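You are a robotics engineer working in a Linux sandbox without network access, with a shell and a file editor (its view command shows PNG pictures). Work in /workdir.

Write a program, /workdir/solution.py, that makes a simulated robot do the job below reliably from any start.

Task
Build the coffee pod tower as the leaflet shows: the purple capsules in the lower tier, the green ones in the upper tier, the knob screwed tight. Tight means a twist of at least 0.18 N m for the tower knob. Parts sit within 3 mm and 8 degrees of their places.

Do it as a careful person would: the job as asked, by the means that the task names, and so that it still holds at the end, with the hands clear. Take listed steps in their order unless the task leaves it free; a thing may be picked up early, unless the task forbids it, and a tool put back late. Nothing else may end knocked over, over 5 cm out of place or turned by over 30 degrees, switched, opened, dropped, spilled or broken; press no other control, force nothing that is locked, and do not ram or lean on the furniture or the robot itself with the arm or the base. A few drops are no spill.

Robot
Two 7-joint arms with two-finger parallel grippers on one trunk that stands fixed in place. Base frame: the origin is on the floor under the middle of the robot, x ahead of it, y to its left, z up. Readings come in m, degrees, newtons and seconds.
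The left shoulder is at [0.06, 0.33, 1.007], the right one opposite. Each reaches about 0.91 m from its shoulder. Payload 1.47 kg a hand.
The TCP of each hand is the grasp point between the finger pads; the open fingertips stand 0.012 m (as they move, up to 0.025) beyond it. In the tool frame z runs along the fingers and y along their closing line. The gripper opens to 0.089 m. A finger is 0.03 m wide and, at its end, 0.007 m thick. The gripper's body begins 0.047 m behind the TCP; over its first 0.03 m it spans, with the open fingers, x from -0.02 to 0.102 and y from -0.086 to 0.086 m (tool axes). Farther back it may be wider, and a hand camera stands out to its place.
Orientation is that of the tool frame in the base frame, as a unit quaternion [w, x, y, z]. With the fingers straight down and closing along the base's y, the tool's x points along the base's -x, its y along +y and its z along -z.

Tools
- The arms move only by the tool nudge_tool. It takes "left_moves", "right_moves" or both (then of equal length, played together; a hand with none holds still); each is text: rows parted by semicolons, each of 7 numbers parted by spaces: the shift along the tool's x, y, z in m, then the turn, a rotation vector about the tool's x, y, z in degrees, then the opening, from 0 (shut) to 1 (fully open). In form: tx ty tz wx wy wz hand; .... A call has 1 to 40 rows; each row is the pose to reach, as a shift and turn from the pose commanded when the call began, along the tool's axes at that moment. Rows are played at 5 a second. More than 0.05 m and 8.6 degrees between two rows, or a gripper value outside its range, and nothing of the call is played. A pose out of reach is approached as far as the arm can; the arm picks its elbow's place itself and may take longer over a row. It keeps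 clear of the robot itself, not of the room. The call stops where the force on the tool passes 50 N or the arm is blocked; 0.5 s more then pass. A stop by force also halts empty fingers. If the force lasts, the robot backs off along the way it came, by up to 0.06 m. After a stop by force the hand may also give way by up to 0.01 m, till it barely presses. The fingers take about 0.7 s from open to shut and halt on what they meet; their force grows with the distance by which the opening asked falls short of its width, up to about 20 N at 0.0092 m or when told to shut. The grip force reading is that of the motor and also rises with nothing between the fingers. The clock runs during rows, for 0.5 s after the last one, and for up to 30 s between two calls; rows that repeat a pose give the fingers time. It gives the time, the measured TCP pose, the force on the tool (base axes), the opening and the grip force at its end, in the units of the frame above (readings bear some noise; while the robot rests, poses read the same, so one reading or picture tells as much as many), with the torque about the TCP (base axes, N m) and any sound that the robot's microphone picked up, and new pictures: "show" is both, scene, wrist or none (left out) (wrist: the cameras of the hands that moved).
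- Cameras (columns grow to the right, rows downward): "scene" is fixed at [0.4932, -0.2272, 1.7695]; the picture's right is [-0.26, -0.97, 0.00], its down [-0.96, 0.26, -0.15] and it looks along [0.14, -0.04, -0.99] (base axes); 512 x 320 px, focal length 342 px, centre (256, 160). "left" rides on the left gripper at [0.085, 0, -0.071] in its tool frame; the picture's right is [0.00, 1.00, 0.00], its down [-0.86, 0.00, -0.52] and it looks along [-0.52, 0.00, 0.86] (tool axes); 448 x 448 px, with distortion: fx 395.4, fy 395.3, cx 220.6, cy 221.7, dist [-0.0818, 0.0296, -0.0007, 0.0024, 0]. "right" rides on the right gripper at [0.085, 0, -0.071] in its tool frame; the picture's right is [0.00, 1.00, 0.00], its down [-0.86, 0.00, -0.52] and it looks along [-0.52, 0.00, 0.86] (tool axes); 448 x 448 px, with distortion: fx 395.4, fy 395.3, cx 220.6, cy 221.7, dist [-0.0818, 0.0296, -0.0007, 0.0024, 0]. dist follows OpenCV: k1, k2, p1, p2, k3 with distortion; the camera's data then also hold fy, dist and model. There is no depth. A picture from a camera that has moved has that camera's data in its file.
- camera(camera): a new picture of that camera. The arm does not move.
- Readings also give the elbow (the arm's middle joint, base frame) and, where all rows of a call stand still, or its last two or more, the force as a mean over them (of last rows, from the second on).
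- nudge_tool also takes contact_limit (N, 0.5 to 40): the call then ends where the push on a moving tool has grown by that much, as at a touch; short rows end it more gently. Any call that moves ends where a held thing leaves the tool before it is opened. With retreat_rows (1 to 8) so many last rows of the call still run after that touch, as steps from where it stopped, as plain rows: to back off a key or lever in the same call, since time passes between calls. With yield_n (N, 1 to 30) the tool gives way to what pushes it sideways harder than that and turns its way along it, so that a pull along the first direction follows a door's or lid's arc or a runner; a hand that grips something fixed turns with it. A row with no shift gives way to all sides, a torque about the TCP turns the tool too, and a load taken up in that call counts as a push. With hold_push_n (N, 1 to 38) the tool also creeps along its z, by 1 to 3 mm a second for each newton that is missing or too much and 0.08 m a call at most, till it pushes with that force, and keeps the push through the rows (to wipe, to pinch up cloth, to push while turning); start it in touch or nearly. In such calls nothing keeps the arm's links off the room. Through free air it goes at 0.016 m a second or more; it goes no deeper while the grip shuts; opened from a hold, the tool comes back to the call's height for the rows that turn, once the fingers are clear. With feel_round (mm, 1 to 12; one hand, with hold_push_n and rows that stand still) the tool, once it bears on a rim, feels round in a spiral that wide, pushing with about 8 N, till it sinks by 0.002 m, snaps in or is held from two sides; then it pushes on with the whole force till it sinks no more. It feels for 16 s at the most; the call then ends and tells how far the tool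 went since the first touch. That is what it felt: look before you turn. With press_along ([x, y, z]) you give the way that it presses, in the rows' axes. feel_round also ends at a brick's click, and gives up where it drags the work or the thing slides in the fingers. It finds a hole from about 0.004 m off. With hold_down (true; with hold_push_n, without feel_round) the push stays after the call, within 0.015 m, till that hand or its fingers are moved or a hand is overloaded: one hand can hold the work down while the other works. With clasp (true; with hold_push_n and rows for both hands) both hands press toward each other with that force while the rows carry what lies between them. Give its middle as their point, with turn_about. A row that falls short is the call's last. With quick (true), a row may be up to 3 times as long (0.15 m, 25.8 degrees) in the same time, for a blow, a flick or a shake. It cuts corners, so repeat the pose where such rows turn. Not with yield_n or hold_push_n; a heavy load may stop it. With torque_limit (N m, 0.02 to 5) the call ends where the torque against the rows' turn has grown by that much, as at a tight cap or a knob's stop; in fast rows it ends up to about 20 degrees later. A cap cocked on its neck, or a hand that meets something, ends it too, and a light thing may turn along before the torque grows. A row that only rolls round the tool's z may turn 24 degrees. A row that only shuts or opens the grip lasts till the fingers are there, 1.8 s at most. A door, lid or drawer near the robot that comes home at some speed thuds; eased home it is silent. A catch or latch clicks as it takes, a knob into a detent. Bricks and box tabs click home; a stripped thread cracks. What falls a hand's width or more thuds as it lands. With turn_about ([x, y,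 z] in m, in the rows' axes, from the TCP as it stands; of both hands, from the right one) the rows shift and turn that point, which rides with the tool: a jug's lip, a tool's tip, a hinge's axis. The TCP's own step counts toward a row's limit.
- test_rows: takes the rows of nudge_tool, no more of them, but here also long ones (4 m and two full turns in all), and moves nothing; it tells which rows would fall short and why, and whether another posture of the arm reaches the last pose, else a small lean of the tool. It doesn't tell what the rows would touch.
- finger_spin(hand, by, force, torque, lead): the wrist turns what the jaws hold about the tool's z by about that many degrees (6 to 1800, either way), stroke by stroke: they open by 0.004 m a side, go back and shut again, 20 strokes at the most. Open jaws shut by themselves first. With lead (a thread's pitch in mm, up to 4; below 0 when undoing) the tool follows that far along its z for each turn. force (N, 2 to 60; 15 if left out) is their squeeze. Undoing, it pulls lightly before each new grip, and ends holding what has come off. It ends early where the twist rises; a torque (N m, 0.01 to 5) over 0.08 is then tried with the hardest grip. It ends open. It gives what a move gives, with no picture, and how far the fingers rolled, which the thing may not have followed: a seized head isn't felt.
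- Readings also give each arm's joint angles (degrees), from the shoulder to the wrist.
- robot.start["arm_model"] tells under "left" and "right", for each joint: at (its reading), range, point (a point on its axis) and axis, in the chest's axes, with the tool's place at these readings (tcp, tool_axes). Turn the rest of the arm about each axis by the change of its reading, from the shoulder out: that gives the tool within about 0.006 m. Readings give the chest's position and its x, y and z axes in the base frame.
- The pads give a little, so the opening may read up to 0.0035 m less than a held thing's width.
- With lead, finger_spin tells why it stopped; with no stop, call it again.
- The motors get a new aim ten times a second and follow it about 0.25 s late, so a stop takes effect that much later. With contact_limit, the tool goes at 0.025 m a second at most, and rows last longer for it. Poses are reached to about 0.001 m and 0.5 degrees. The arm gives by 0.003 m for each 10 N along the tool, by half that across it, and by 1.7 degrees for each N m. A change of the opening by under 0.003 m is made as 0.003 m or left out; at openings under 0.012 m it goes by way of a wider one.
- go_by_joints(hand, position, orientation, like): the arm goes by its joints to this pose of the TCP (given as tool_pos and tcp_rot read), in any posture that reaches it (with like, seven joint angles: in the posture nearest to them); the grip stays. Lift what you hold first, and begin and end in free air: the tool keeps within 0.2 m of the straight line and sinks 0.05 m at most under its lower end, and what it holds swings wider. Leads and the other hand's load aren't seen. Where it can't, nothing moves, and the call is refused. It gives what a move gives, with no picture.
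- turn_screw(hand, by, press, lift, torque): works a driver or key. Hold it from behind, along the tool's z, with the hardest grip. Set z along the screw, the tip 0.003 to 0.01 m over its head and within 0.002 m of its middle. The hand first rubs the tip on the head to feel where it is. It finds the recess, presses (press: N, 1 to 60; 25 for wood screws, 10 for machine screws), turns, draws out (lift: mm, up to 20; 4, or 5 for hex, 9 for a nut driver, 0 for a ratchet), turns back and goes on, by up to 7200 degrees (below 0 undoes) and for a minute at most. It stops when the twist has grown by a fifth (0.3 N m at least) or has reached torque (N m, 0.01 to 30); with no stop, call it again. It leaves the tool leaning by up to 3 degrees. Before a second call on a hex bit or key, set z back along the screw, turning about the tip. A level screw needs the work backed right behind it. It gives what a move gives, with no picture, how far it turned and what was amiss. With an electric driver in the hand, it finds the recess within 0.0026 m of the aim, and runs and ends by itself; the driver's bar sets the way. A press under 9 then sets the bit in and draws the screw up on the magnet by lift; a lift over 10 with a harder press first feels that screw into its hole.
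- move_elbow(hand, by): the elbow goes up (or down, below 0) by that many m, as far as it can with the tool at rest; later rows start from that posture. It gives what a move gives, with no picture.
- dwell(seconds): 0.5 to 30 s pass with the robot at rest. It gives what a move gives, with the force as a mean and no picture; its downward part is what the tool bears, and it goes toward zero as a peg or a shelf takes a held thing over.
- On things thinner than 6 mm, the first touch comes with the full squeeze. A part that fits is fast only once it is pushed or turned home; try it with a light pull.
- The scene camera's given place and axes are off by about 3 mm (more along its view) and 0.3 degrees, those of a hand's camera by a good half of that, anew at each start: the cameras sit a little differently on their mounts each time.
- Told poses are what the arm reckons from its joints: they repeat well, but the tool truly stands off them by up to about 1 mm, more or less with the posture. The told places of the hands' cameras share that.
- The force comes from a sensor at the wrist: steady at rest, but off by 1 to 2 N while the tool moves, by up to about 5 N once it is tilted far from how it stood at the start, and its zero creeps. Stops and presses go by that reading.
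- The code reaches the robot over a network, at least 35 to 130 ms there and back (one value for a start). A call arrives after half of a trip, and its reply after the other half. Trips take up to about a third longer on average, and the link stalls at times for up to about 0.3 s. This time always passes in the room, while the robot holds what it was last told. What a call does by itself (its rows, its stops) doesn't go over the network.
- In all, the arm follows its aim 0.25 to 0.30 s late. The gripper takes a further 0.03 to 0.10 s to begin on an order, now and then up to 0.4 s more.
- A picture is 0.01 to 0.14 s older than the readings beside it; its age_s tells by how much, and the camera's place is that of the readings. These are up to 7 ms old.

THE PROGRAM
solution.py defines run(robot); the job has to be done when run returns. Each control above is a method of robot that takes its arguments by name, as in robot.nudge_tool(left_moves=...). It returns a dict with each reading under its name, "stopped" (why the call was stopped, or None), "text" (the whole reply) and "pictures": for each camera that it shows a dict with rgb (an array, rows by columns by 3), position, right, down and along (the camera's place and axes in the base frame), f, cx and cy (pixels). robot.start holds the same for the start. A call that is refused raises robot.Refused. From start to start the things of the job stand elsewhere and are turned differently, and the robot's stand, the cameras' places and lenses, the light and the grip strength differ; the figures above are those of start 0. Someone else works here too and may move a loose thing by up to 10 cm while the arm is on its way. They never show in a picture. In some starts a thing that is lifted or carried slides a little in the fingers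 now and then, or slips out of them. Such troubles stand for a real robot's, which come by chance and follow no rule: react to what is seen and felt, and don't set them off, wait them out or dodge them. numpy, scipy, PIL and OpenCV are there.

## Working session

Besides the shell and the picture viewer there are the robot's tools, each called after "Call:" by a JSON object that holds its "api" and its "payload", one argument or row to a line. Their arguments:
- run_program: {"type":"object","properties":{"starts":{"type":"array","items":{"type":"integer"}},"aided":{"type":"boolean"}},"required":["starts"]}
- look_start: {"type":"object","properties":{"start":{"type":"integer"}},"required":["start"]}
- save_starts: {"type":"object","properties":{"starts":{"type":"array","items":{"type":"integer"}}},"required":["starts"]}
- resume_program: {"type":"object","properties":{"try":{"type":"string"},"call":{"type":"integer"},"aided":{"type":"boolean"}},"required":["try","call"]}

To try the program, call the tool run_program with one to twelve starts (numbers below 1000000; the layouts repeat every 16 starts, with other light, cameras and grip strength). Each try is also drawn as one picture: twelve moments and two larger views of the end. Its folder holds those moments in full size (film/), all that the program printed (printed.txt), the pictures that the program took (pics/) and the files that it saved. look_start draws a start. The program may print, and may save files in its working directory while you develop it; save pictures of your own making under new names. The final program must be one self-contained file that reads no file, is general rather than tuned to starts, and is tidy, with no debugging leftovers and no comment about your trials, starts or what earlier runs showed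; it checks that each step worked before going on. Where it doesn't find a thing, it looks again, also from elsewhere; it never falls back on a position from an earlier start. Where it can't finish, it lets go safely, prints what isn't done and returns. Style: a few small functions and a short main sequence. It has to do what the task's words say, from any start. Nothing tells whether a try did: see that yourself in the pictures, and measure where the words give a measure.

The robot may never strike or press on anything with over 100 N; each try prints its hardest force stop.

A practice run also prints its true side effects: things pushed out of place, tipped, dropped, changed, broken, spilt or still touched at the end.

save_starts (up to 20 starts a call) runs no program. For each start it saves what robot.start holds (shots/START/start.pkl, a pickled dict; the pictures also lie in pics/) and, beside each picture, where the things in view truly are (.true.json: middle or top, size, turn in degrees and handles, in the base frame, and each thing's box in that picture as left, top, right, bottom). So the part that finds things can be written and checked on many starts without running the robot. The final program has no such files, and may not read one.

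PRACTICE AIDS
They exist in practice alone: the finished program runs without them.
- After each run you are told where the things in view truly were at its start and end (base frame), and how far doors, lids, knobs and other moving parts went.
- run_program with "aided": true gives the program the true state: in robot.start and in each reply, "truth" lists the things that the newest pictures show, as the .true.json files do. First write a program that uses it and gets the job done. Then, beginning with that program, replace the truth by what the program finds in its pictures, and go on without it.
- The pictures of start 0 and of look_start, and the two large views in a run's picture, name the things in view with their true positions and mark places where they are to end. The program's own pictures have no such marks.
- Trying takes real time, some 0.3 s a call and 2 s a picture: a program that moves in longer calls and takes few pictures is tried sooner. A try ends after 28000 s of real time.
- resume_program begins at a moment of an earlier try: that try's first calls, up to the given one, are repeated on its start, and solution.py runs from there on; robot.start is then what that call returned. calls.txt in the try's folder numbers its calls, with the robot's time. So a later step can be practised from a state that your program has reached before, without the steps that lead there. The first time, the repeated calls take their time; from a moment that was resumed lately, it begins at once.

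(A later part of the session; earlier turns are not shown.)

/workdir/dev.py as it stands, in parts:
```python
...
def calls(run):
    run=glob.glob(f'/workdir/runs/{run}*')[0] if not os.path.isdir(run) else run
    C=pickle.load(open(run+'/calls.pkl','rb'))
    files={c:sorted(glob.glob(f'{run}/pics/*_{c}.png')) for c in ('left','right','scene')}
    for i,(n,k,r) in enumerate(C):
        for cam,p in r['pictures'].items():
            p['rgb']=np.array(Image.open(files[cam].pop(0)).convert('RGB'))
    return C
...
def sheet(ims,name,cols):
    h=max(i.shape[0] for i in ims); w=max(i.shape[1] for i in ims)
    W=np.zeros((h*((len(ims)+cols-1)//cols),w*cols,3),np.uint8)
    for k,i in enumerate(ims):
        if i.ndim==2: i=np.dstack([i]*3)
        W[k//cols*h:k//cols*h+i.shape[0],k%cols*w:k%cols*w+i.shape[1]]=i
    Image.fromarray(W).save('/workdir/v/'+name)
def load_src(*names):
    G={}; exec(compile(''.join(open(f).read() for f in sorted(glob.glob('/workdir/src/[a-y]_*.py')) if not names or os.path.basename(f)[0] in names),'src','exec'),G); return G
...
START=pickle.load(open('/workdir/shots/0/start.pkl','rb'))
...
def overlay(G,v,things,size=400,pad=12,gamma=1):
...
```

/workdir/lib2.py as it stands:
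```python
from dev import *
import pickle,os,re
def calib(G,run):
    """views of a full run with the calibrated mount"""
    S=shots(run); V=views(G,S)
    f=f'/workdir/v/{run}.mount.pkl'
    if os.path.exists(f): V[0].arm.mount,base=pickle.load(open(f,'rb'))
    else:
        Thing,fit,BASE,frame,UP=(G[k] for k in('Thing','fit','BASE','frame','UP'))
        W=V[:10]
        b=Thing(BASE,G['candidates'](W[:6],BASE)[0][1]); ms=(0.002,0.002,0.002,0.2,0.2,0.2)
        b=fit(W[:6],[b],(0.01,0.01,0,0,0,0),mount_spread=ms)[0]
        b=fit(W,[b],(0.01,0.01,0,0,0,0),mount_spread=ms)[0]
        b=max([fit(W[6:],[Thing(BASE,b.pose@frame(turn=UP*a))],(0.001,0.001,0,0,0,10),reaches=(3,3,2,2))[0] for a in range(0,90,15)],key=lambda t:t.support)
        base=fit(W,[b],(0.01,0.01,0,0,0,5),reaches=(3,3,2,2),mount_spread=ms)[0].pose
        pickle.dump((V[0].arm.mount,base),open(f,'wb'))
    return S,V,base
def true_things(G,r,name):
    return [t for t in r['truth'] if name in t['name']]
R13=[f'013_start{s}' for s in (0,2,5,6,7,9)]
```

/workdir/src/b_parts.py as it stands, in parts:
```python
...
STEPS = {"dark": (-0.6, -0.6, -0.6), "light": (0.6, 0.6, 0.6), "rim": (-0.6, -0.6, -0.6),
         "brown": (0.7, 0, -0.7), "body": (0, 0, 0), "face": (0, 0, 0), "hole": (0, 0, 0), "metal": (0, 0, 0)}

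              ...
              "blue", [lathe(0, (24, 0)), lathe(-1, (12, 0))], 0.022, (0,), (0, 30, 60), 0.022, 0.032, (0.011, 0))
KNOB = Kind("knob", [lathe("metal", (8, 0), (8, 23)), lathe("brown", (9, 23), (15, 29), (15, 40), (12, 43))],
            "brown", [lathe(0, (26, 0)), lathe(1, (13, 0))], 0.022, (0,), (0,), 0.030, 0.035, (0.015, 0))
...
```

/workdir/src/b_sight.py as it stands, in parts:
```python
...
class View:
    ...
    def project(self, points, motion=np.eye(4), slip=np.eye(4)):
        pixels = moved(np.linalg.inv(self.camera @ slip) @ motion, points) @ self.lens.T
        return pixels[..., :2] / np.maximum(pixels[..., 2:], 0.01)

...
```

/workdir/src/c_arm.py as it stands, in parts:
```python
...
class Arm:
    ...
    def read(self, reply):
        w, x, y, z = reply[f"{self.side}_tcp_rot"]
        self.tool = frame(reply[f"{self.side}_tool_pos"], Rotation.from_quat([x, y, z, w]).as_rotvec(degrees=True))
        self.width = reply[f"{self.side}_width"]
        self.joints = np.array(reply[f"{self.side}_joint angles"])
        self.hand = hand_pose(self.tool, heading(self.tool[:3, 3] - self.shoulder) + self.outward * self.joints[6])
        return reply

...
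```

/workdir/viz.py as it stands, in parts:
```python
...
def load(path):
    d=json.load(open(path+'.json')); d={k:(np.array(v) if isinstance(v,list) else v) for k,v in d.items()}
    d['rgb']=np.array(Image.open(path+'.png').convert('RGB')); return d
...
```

Call:
{"api": "resume_program", "payload": {
  "try": "015_start5",
  "call": 294,
  "aided": true
}}

```text
start 5: the program ran to its end; ended at 600 s after 42 calls; force stops 0; side effects: none; picture: runs/017_start5/film.png
truly, at the start (base frame, m): pod tower base middle [0.542, -0.203, 0.799], turned -103.0 degrees; pod tier middle [0.593, -0.007, 0.755], turned -117.0 degrees; purple coffee capsule middle [0.351, 0.033, 0.762], turned -90.0 degrees; purple coffee capsule middle [0.4, -0.38, 0.762], turned 99.0 degrees; purple coffee capsule middle [0.35, -0.093, 0.762], turned 87.0 degrees; purple coffee capsule middle [0.321, -0.405, 0.762], turned 96.0 degrees; pod tier middle [0.601, -0.379, 0.755], turned 104.0 degrees; green coffee capsule middle [0.433, -0.056, 0.762], turned 18.0 degrees; green coffee capsule middle [0.368, 0.133, 0.762], turned 73.0 degrees; green coffee capsule middle [0.374, -0.257, 0.762], turned 90.0 degrees; green coffee capsule middle [0.379, -0.178, 0.762], turned 117.0 degrees; spacer sleeve middle [0.319, -0.244, 0.756], turned -113.0 degrees; tower knob middle [0.654, -0.197, 0.755], turned 144.0 degrees; label middle [0.51, 0.165, 0.815], turned -90.0 degrees; label feeder middle [0.546, 0.165, 0.777], turned -90.0 degrees; mailer right inner wall middle [0.453, 0.282, 0.741], turned to 0.0 degrees (shut 90.0, open 0.0)
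truly, at the end (base frame, m): pod tower base middle [0.542, -0.204, 0.798], turned 175.0 degrees; pod tier middle [0.542, -0.204, 0.831], turned 173.0 degrees; purple coffee capsule middle [0.5, -0.238, 0.779], turned -113.0 degrees; purple coffee capsule middle [0.584, -0.171, 0.779], turned 108.0 degrees; purple coffee capsule middle [0.574, -0.247, 0.779], turned -9.0 degrees; purple coffee capsule middle [0.509, -0.163, 0.779], turned -152.0 degrees; pod tier middle [0.542, -0.204, 0.769], turned -6.0 degrees; green coffee capsule middle [0.501, -0.237, 0.841], turned -118.0 degrees; green coffee capsule middle [0.573, -0.246, 0.841], turned 53.0 degrees; green coffee capsule middle [0.51, -0.163, 0.841], turned -1.0 degrees; green coffee capsule middle [0.583, -0.173, 0.841], turned 54.0 degrees; spacer sleeve middle [0.542, -0.205, 0.8], turned 174.0 degrees; tower knob middle [0.542, -0.204, 0.867], turned 21.0 degrees; pod tower leaflet middle [0.826, -0.078, 0.873], turned -90.0 degrees; mailer right front ear middle [0.353, 0.365, 0.741], turned to -0.0 degrees (shut 90.0, open 0.0); mailer right outer wall middle [0.453, 0.357, 0.741], turned to 0.0 degrees (shut 90.0, open 0.0)
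truly, parts that move: mailer right inner wall turns from 90 (shut) to 0 (open) degrees: 0 at the start, 0 to 0 on the way, 0 at the end; mailer right front ear turns from 90 (shut) to 0 (open) degrees: -0 at the start, -0 to -0 on the way, -0 at the end; mailer right outer wall turns from 90 (shut) to 0 (open) degrees: 0 at the start, 0 to 0 on the way, 0 at the end; mailer front wall turns from 90 (shut) to 0 (open) degrees: 0 at the start, 0 to 0 on the way, 0 at the end
204] y-146 t0 knob z0.867 rel 235
push [ 540.3 -203.7  901.3] z[-0.  -0.3] yaw 74 F[-2.9, 0.5, 4.2] T[-0.09, -0.07, -0.03] w0.0297 t559 
0.] yaw 70 F[-3.1, 0.3, 6.2] T[-0.02, 0.04, 0.04] w0.0297 t560  28.1 
     base [0.541, -0.204] y-146 t0 knob z0.867 rel 231
0.] yaw 66 F[-2.1, -0.2, 4.5] T[0.01, 0.01, 0.06] w0.0297 t562  28.1 
     base [0.541, -0.204] y-146 t0 knob z0.867 rel 227
0.] yaw 63 F[-2.2, 0.0, 4.2] T[-0.03, 0.02, 0.08] w0.0297 t564  27.4 
     base [0.541, -0.204] y-146 t0 knob z0.867 rel 223
0.] yaw 59 F[-3.2, 0.2, 6.1] T[-0.02, 0.06, 0.1] w0.0297 t566  28.2 
     base [0.541, -0.204] y-146 t0 knob z0.867 rel 220
-0.1] yaw 55 F[-2.9, 0.3, 6.4] T[-0.08, 0.06, 0.16] w0.0297 t567  27.9 
     base [0.541, -0.204] y-146 t0 knob z0.867 rel 215
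-0.1] yaw 51 F[-1.9, 0.5, 3.8] T[-0.1, 0.04, 0.16] w0.0297 t569  28.3 
     base [0.541, -0.204] y-146 t0 knob z0.867 rel 212
-0.1] yaw 47 F[-1.4, 0.1, 4.4] T[-0.01, 0.02, 0.21] w0.0297 t571  27.6 
     base [0.541, -0.203] y-147 t0 knob z0.867 rel 209
-0. ] yaw 43 F[-1.6, 1.9, 6.4] T[-0.03, -0.02, 0.19] w0.0297 t572  28.8 
     base [0.541, -0.203] y-147 t0 knob z0.867 rel 207
 0.1] yaw 39 F[-0.1, 0.6, 5.6] T[0.05, 0.1, 0.21] w0.0300 t574  27.6 
     base [0.541, -0.203] y-148 t0 knob z0.867 rel 208
 0. ] yaw 35 F[-1.7, 0.4, 5.1] T[0.0, 0.0, 0.15] w0.0300 t576  27.9 
     base [0.541, -0.203] y-148 t0 knob z0.867 rel 207
 0.2] yaw 31 F[-0.2, 1.2, 5.6] T[-0.01, 0.03, 0.14] w0.0297 t578  27.6 
     base [0.541, -0.203] y-148 t0 knob z0.867 rel 207
-0. ] yaw 26 F[-2.2, 2.5, 6.3] T[-0.02, -0.08, 0.1] w0.0297 t579  28.0 
     base [0.541, -0.203] y-148 t0 knob z0.867 rel 207
[ 540.1 -203.7  897.1] z[-0.1 -0. ] yaw 26 F[0.0, 0.3, 0.1] T[-0.04, -0.01, -0.01] w0.0405 t582  base [0.541, -0.203] y-148 t0 knob z0.867 rel 207
push [ 540.1 -203.7  897.1] z[-0.1 -0. ] yaw 26 F[-2.9, 0.2, 6.0] T[-0.01, 0.05, -0.06] w0.0297 t585 
0.35 [ 540.1 -204.3  897.1] z[-0.2  0. ] yaw -4 F[-0.3, 0.3, -0.1] T[-0.05, -0.05, -0.01] w0.0443 t591  ['chest axes: [[1.0, 0.0, 0.0], [0.0, 1.0, 0.0], [0.0, 0.0, 1.0]]', 'fingers rolled: 30.0'] 
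     base [0.542, -0.204] y-171 t0 knob z0.867 rel 207
push [ 540.1 -203.3  897.1] z[-0.2  0.1] yaw -4 F[-2.6, 2.4, 6.1] T[-0.08, 0.05, 0.06] w0.0297 t594 
0.45 [ 540.3 -203.4  897.9] z[-0.1  0. ] yaw -34 F[-0.1, -0.1, 0.0] T[0.02, -0.03, -0.01] w0.0443 t600  ['chest axes: [[1.0, 0.0, 0.0], [0.0, 1.0, 0.0], [0.0, 0.0, 1.0]]', 'fingers rolled: 30.0'] 
     base [0.542, -0.204] y175 t0 knob z0.867 rel 206
```

```bash
cd /workdir && head -12 runs/017_start5/printed.txt | cut -c1-200
```

```text
base [0.54, -0.204] y-146 t0 knob z0.867 rel 235
base [0.54, -0.204] y-146 t0 knob z0.867 rel 235
push [ 540.3 -203.7  901.3] z[-0.  -0.3] yaw 74 F[-2.9, 0.5, 4.2] T[-0.09, -0.07, -0.03] w0.0297 t559 
0.] yaw 70 F[-3.1, 0.3, 6.2] T[-0.02, 0.04, 0.04] w0.0297 t560  28.1 
     base [0.541, -0.204] y-146 t0 knob z0.867 rel 231
0.] yaw 66 F[-2.1, -0.2, 4.5] T[0.01, 0.01, 0.06] w0.0297 t562  28.1 
     base [0.541, -0.204] y-146 t0 knob z0.867 rel 227
0.] yaw 63 F[-2.2, 0.0, 4.2] T[-0.03, 0.02, 0.08] w0.0297 t564  27.4 
     base [0.541, -0.204] y-146 t0 knob z0.867 rel 223
0.] yaw 59 F[-3.2, 0.2, 6.1] T[-0.02, 0.06, 0.1] w0.0297 t566  28.2 
     base [0.541, -0.204] y-146 t0 knob z0.867 rel 220
-0.1] yaw 55 F[-2.9, 0.3, 6.4] T[-0.08, 0.06, 0.16] w0.0297 t567  27.9 
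```

```bash
cd /workdir && python3 - <<'E'
import pickle,glob,numpy as np
for d in sorted(glob.glob('runs/013*'))+glob.glob('runs/009*'):
    try: C=pickle.load(open(d+'/calls.pkl','rb'))
    except Exception as e: continue
    f=[(r['right_gripper_force'],r['right_width']) for n,k,r in C if 'right_gripper_force' in r]
    f=np.array(f); t=f[(abs(f[:,1]-0.022)<0.003)&(f[:,0]>10)]; k=f[(abs(f[:,1]-0.030)<0.002)&(f[:,0]>10)]; c=f[(abs(f[:,1]-0.049)<0.003)&(f[:,0]>5)]
    print(d,[np.median(x,0) if len(x) else None for x in (t,k,c)])
E
cat > t.py <<'E'
from lib2 import *
G=load_src(); G['log']=lambda *a:None
Thing,fit,frame,UP,lathe,box,Kind=(G[k] for k in('Thing','fit','frame','UP','lathe','box','Kind'))
data=[]
for run in R13:
    S,V,base=calib(G,run)
    for i in range(10,len(S)):
        for t in true_things(G,S[i],'knob'):
            d=np.linalg.norm(t['centre']-V[i].tool[:3,3])
            if d<0.19 and np.linalg.norm((t['centre']-V[i].tool[:3,3])[:2])<0.04 and t['tilt']<100 and V[i].project(np.array([t['centre']]))[0,1]>50:
                P=frame(t['centre'],UP*t['yaw'])
                if t['tilt']>80:
                    best=max([fit([V[i]],[Thing(G['KNOB'],P@frame(turn=UP*a)@frame(turn=(0,90,0))@frame(-0.0215*UP))],(0.002,0.002,0,0,0,5))[0] for a in (0,90,180,270)],key=lambda t:t.support); P=best.pose
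                else: P=P@frame(-0.0215*UP)
                data.append((V[i],P,t['centre'][2]>0.9))
del data[2:4]
print(len(data))
def kind(p,tone):
    rs,z1,r1,z2,r2,z3,r3=p
    return Kind('t',[lathe("metal", (rs, 0), (rs, z1)), lathe(tone, (r1, z1), (r2, z2), (r2, z3), (r3, 43)),lathe('face',(r3,43))],'grey',[],0)
for tone in ('brown','body'):
  p=np.array([8,23,9,29,14.7,40,12.])
  for it in range(4):
    K=kind(p,tone)
    poses=[fit([v],[Thing(K,P)],(0.001,0.001,0.001*h,1*h,1*h,2),reaches=(7,4,3))[0] for v,P,h in data]
    def score(q):
        K=kind(q,tone); s=0
        for (v,_,_),t in zip(data,poses):
            P,N,St=G['outline'](v,Thing(K,t.pose).solids); o,w=G['find_edges'](v,v.project(P),N,St,4); s+=(w*np.exp(-(o/1.5)**2)).mean()
        return s/len(data)
    for j in range(len(p)):
        c=[p[j]+d*(2 if j in(1,3,5) else 1) for d in (-.8,-.4,-.2,-.1,0,.1,.2,.4,.8)]
        s=[score(np.r_[p[:j],x,p[j+1:]]) for x in c]; p[j]=c[int(np.argmax(s))]
  print(tone,p,np.round([t.support for t in poses],2)); print('  d',np.round([(t.pose-P)[:3,3]*1000 for t,(v,P,h) in zip(poses,data) if h],1).tolist())
K=kind(p,tone); sheet([overlay(G,v,[Thing(K,t.pose)],size=260,gamma=0.6) for (v,_,_),t in list(zip(data,poses))[:18]],'a.png',6)
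E
OMP_NUM_THREADS=1 python3 t.py
```

```text
runs/013_start0 [array([19.8   ,  0.0221]), array([19.85  ,  0.0297]), array([9.9   , 0.0499])]
runs/013_start2 [array([2.80e+01, 2.15e-02]), None, array([21.4   ,  0.0499])]
runs/013_start5 [array([2.80e+01, 2.16e-02]), array([27.9   ,  0.0297]), array([16.5   ,  0.0497])]
runs/013_start6 [array([2.785e+01, 2.200e-02]), None, None]
runs/013_start7 [array([2.79e+01, 2.20e-02]), array([27.8   ,  0.0296]), array([13.4   ,  0.0493])]
runs/013_start9 [array([2.8e+01, 2.2e-02]), array([27.9   ,  0.0304]), array([12.8   ,  0.0491])]
16
brown [ 8.4 22.6  8.6 27.  14.2 38.  12. ] [0.84 0.63 0.73 0.78 0.62 0.75 0.69 0.65 0.54 0.81 0.67 0.73 0.58 0.81 0.72 0.73]
  d [[0.4, -0.8, 1.6], [-0.6, -0.4, 1.1], [0.5, -0.7, 0.6], [0.5, -0.7, 0.3], [-0.1, 0.2, 0.6], [0.6, 0.0, 0.5], [0.6, 0.2, 0.6]]
body [ 8.3 22.6  9.3 27.  14.3 39.  12. ] [0.82 0.76 0.78 0.75 0.75 0.8  0.88 0.66 0.82 0.81 0.87 0.74 0.74 0.81 0.83 0.71]
  d [[0.0, -0.6, 1.9], [-0.8, 0.0, 1.0], [0.5, -0.7, 0.5], [0.5, -0.8, 0.4], [-0.2, 0.2, 0.6], [0.2, -0.3, 0.6], [0.6, 0.2, 0.6]]
```

View /workdir/v/a.png

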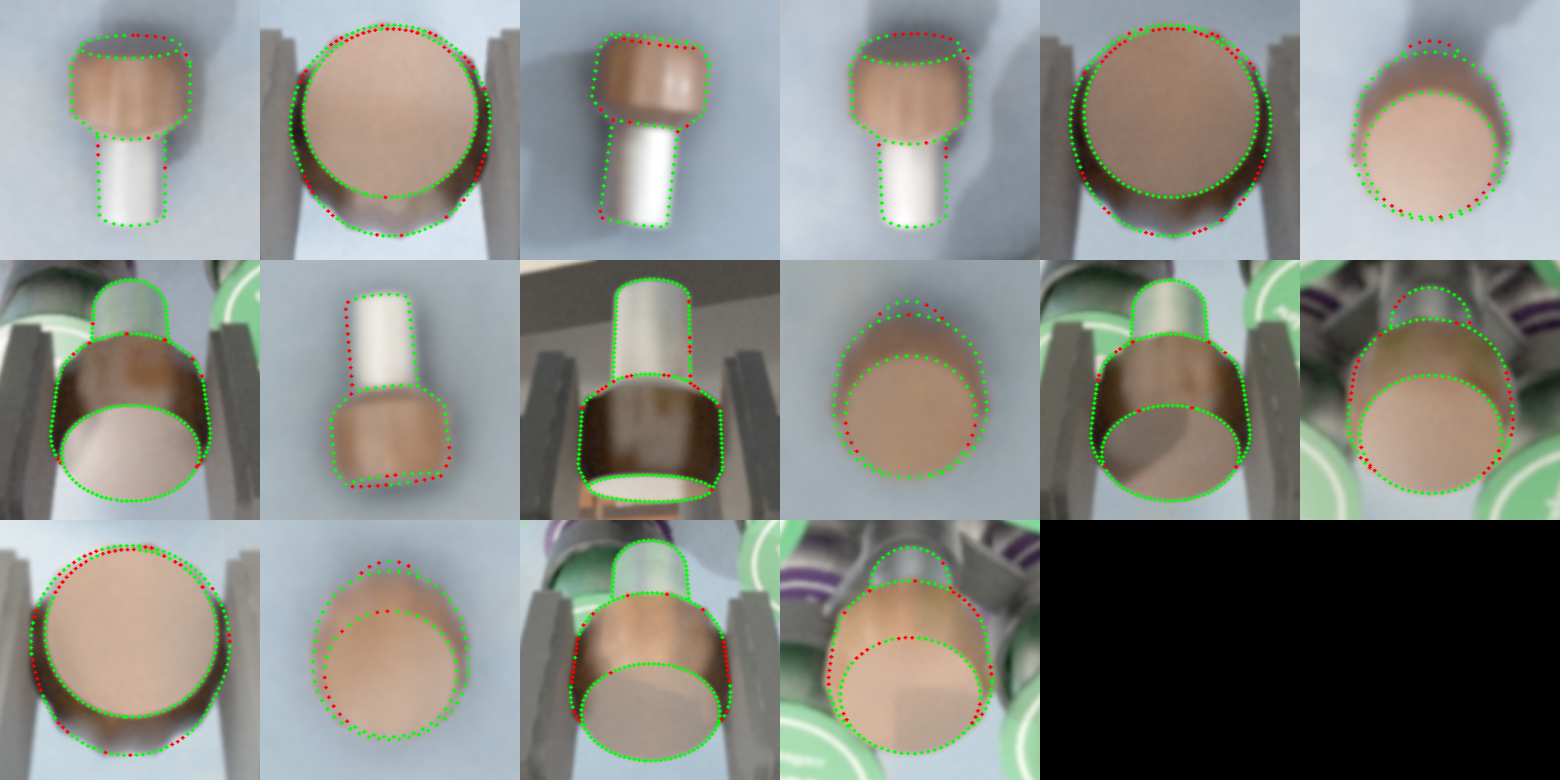

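```bash
cd /workdir && python3 - <<'E'
import pickle
for s in (0,3):
    S=pickle.load(open(f'shots/{s}/start.pkl','rb'))
    print({k:(str(v)[:60]) for k,v in S.items() if k not in('pictures',)})
print(S['text'][-600:])
E
python3 - <<'E'
s=open('/workdir/src/b_parts.py').read()
s=s.replace('''[lathe("metal", (8, 0), (8, 23)), lathe("brown", (9, 23), (15, 29), (15, 40), (12, 43))],''','''[lathe("metal", (8.3, 0), (8.3, 22.6)), lathe("body", (9.3, 22.6), (14.3, 27), (14.3, 39), (12, 43)),
                     lathe("face", (12, 43))],''')
s=s.replace('''         "brown": (0.7, 0, -0.7), "body"''','''         "body"''')
open('/workdir/src/b_parts.py','w').write(s)
E
```

```text
{'stopped': 'None', 'text': 't: 0.0\nleft_tool_pos: [0.4624, -0.0111, 1.0723]\nleft_tcp_rot', 't': '0.0', 'left_tool_pos': '[0.4624, -0.0111, 1.0723]', 'left_tcp_rot': '[0.0, 0.0, 1.0, 0.0]', 'left_wrist_force': '[0.0, 0.0, 0.0]', 'left_ft_torque': '[0.0, 0.0, 0.0]', 'left_width': '0.0888', 'left_gripper_force': '0.1', 'left_joint angles': '[31.1, 10.0, 10.3, 87.6, -1.8, 82.6, -138.4]', 'left_elbow': '[0.1421, 0.2689, 1.2871]', 'right_tool_pos': '[0.4645, -0.4447, 1.053]', 'right_tcp_rot': '[-0.001, 0.0, 1.0, 0.001]', 'right_wrist_force': '[0.0, 0.0, 0.0]', 'right_ft_torque': '[0.0, 0.0, 0.0]', 'right_width': '0.0888', 'right_gripper_force': '0.1', 'right_joint angles': '[-65.2, -16.3, 43.1, 114.7, 11.4, 77.7, 154.3]', 'right_elbow': '[0.0741, -0.2739, 1.2991]', 'chest position': '[-0.0001, -0.0001, 1.0071]', 'chest axes': '[[1.0, 0.0004, 0.0], [-0.0004, 1.0, 0.0], [0.0, 0.0, 1.0]]', 'arm_model': "{'left': {'at': [31.13, 10.02, 10.33, 87.58, -1.81, 82.56, -"}
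{'stopped': 'None', 'text': 't: 0.0\nleft_tool_pos: [0.3898, 0.0381, 1.082]\nleft_tcp_rot: ', 't': '0.0', 'left_tool_pos': '[0.3898, 0.0381, 1.082]', 'left_tcp_rot': '[0.0, 0.0, 1.0, -0.001]', 'left_wrist_force': '[0.0, 0.0, 0.0]', 'left_ft_torque': '[0.0, 0.0, 0.0]', 'left_width': '0.0889', 'left_gripper_force': '0.1', 'left_joint angles': '[33.1, -7.6, 7.7, 106.3, 1.0, 81.2, -139.4]', 'left_elbow': '[0.0669, 0.317, 1.3042]', 'right_tool_pos': '[0.374, -0.381, 1.119]', 'right_tcp_rot': '[0.0, 0.0, 1.0, 0.0]', 'right_wrist_force': '[0.0, 0.0, 0.0]', 'right_ft_torque': '[0.0, 0.0, 0.0]', 'right_width': '0.0889', 'right_gripper_force': '0.1', 'right_joint angles': '[-65.3, -40.8, 35.2, 118.4, 22.3, 96.3, 145.3]', 'right_elbow': '[0.0211, -0.1731, 1.257]', 'chest position': '[0.0, 0.0, 1.007]', 'chest axes': '[[1.0, 0.0, 0.0], [0.0, 1.0, 0.0], [0.0, 0.0, 1.0]]', 'arm_model': "{'left': {'at': [33.12, -7.59, 7.73, 106.27, 1.05, 81.2, -13"}
]
left_wrist_force: [0.0, 0.0, 0.0]
left_ft_torque: [0.0, 0.0, 0.0]
left_width: 0.0889
left_gripper_force: 0.1
left_joint angles: [33.1, -7.6, 7.7, 106.3, 1.0, 81.2, -139.4]
left_elbow: [0.0669, 0.317, 1.3042]
right_tool_pos: [0.374, -0.381, 1.119]
right_tcp_rot: [0.0, 0.0, 1.0, 0.0]
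right_wrist_force: [0.0, 0.0, 0.0]
right_ft_torque: [0.0, 0.0, 0.0]
right_width: 0.0889
right_gripper_force: 0.1
right_joint angles: [-65.3, -40.8, 35.2, 118.4, 22.3, 96.3, 145.3]
right_elbow: [0.0211, -0.1731, 1.257]
chest position: [0.0, 0.0, 1.007]
chest axes: [[1.0, 0.0, 0.0], [0.0, 1.0, 0.0], [0.0, 0.0, 1.0]]
```

```bash
cd /workdir && grep -nE "^#(8[0-6]|16[6-9]|17[01]) " runs/013_start7/log.txt | cut -c1-330; cat > t.py <<'E'
from lib2 import *
G=load_src(); G['log']=lambda *a:None
S,V,base=calib(G,'013_start7')
for r in S:
    if 78<r['call']<116 or 160<r['call']<200:
        print(r['call'],[(t['name'][:6],t['centre'],t['yaw'],t['tilt']) for t in r['truth'] if ('purple' in t['name'] and r['call']<120 or 'tier' in t['name'] and r['call']>120) and t['centre'][2]<0.768]) if r['call'] in (82,83,84,115,116,114,164,165,166,197,198,199) else 0
ims=[]
for run in ('013_start7','013_start0'):
    S,V,base=calib(G,run)
    tot=np.zeros((*G['MAP_SHAPE'],3)); cnt=np.zeros(G['MAP_SHAPE'])
    plane=np.array([[0,0.002,0.1],[0.002,0,-0.8],[0,0,0.74],[0,0,1]])
    for v in V[:6]:
        W=v.lens@(np.linalg.inv(v.camera)@plane)[:3]
        s=cv2.warpPerspective(np.dstack([v.rgb*v.free[...,None],v.free]),W,(750,550),flags=cv2.INTER_LINEAR|cv2.WARP_INVERSE_MAP)
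        tot+=s[...,:3]; cnt+=s[...,3]
    ims.append((tot/np.maximum(cnt,1)[...,None]).astype(np.uint8)[::-1,::-1])
sheet(ims,'a.png',2)
print(START['arm_model']['right']['range'])
E
OMP_NUM_THREADS=1 python3 t.py
```

```text
108:#80 camera right
112:#81 nudge 8 t 161.4 [0.3868, -0.4119, 0.9401] [-86, -36, 60, 135, 32, 79, -9] ey -0.176 F 0.3 w 0.0887 
113:#82 camera right
115:#83 nudge 2 t 163.1 [0.3875, -0.4104, 0.94] [-85, -36, 60, 135, 31, 79, -10] ey -0.1759 F 0.6 w 0.0887 
117:#84 nudge 4 t 164.5 [0.3871, -0.41, 0.8341] [-95, -27, 79, 144, 35, 58, -10] ey -0.21 F 0.3 w 0.0641 
118:#85 nudge 11 3 t 167.3 [0.3869, -0.4111, 0.7936] [-107, -24, 94, 145, 36, 50, -10] ey -0.23 F 0.4 w 0.0641 
119:#86 nudge 1 t 168.7 [0.387, -0.411, 0.7936] [-107, -24, 94, 145, 36, 50, -10] ey -0.228 F 0.6 w 0.0441 
230:#166 nudge 2 t 299.6 [0.6158, -0.088, 0.9402] [-114, -45, 116, 82, 40, 78, -65] ey -0.1452 F 0.6 w 0.0884 
232:#167 nudge 4 t 301.1 [0.6161, -0.0883, 0.8217] [-114, -53, 122, 90, 48, 66, -69] ey -0.12 F 0.5 w 0.0357 
233:#168 nudge 10 3 t 303.7 [0.616, -0.0877, 0.7823] [-115, -56, 124, 90, 51, 62, -70] ey -0.114 F 0.1 w 0.0357 
234:#169 nudge 1 t 304.6 [0.6161, -0.0877, 0.7822] [-115, -56, 124, 90, 51, 62, -70] ey -0.114 F 0.1 w 0.0215 
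235:#170 nudge 11 t 306.9 [0.6235, -0.2005, 0.9398] [-118, -41, 112, 90, 39, 76, -75] ey -0.1689 F 0.4 w 0.0093 ['heard: thud', 'stopped in row 8 (right hand): the held thing left the tool; the commanded pose is now the measured one']
237:#171 nudge 1 t 308.2 [0.624, -0.2006, 0.94] [-118, -41, 112, 90, 39, 76, -75] ey -0.169 F 0.2 w 0.0232 
82 [('purple', [0.345, -0.498, 0.762], -90.0, 0), ('purple', [0.385, -0.41, 0.762], -121.0, 0)]
164 [('pod ti', [0.616, -0.09, 0.755], -85.0, 0)]
[[-175.0, 175.0], [-116.0, 118.0], [-175.0, 175.0], [-3.0, 181.0], [-175.0, 175.0], [-95.0, 178.0], [-175.0, 175.0]]
```

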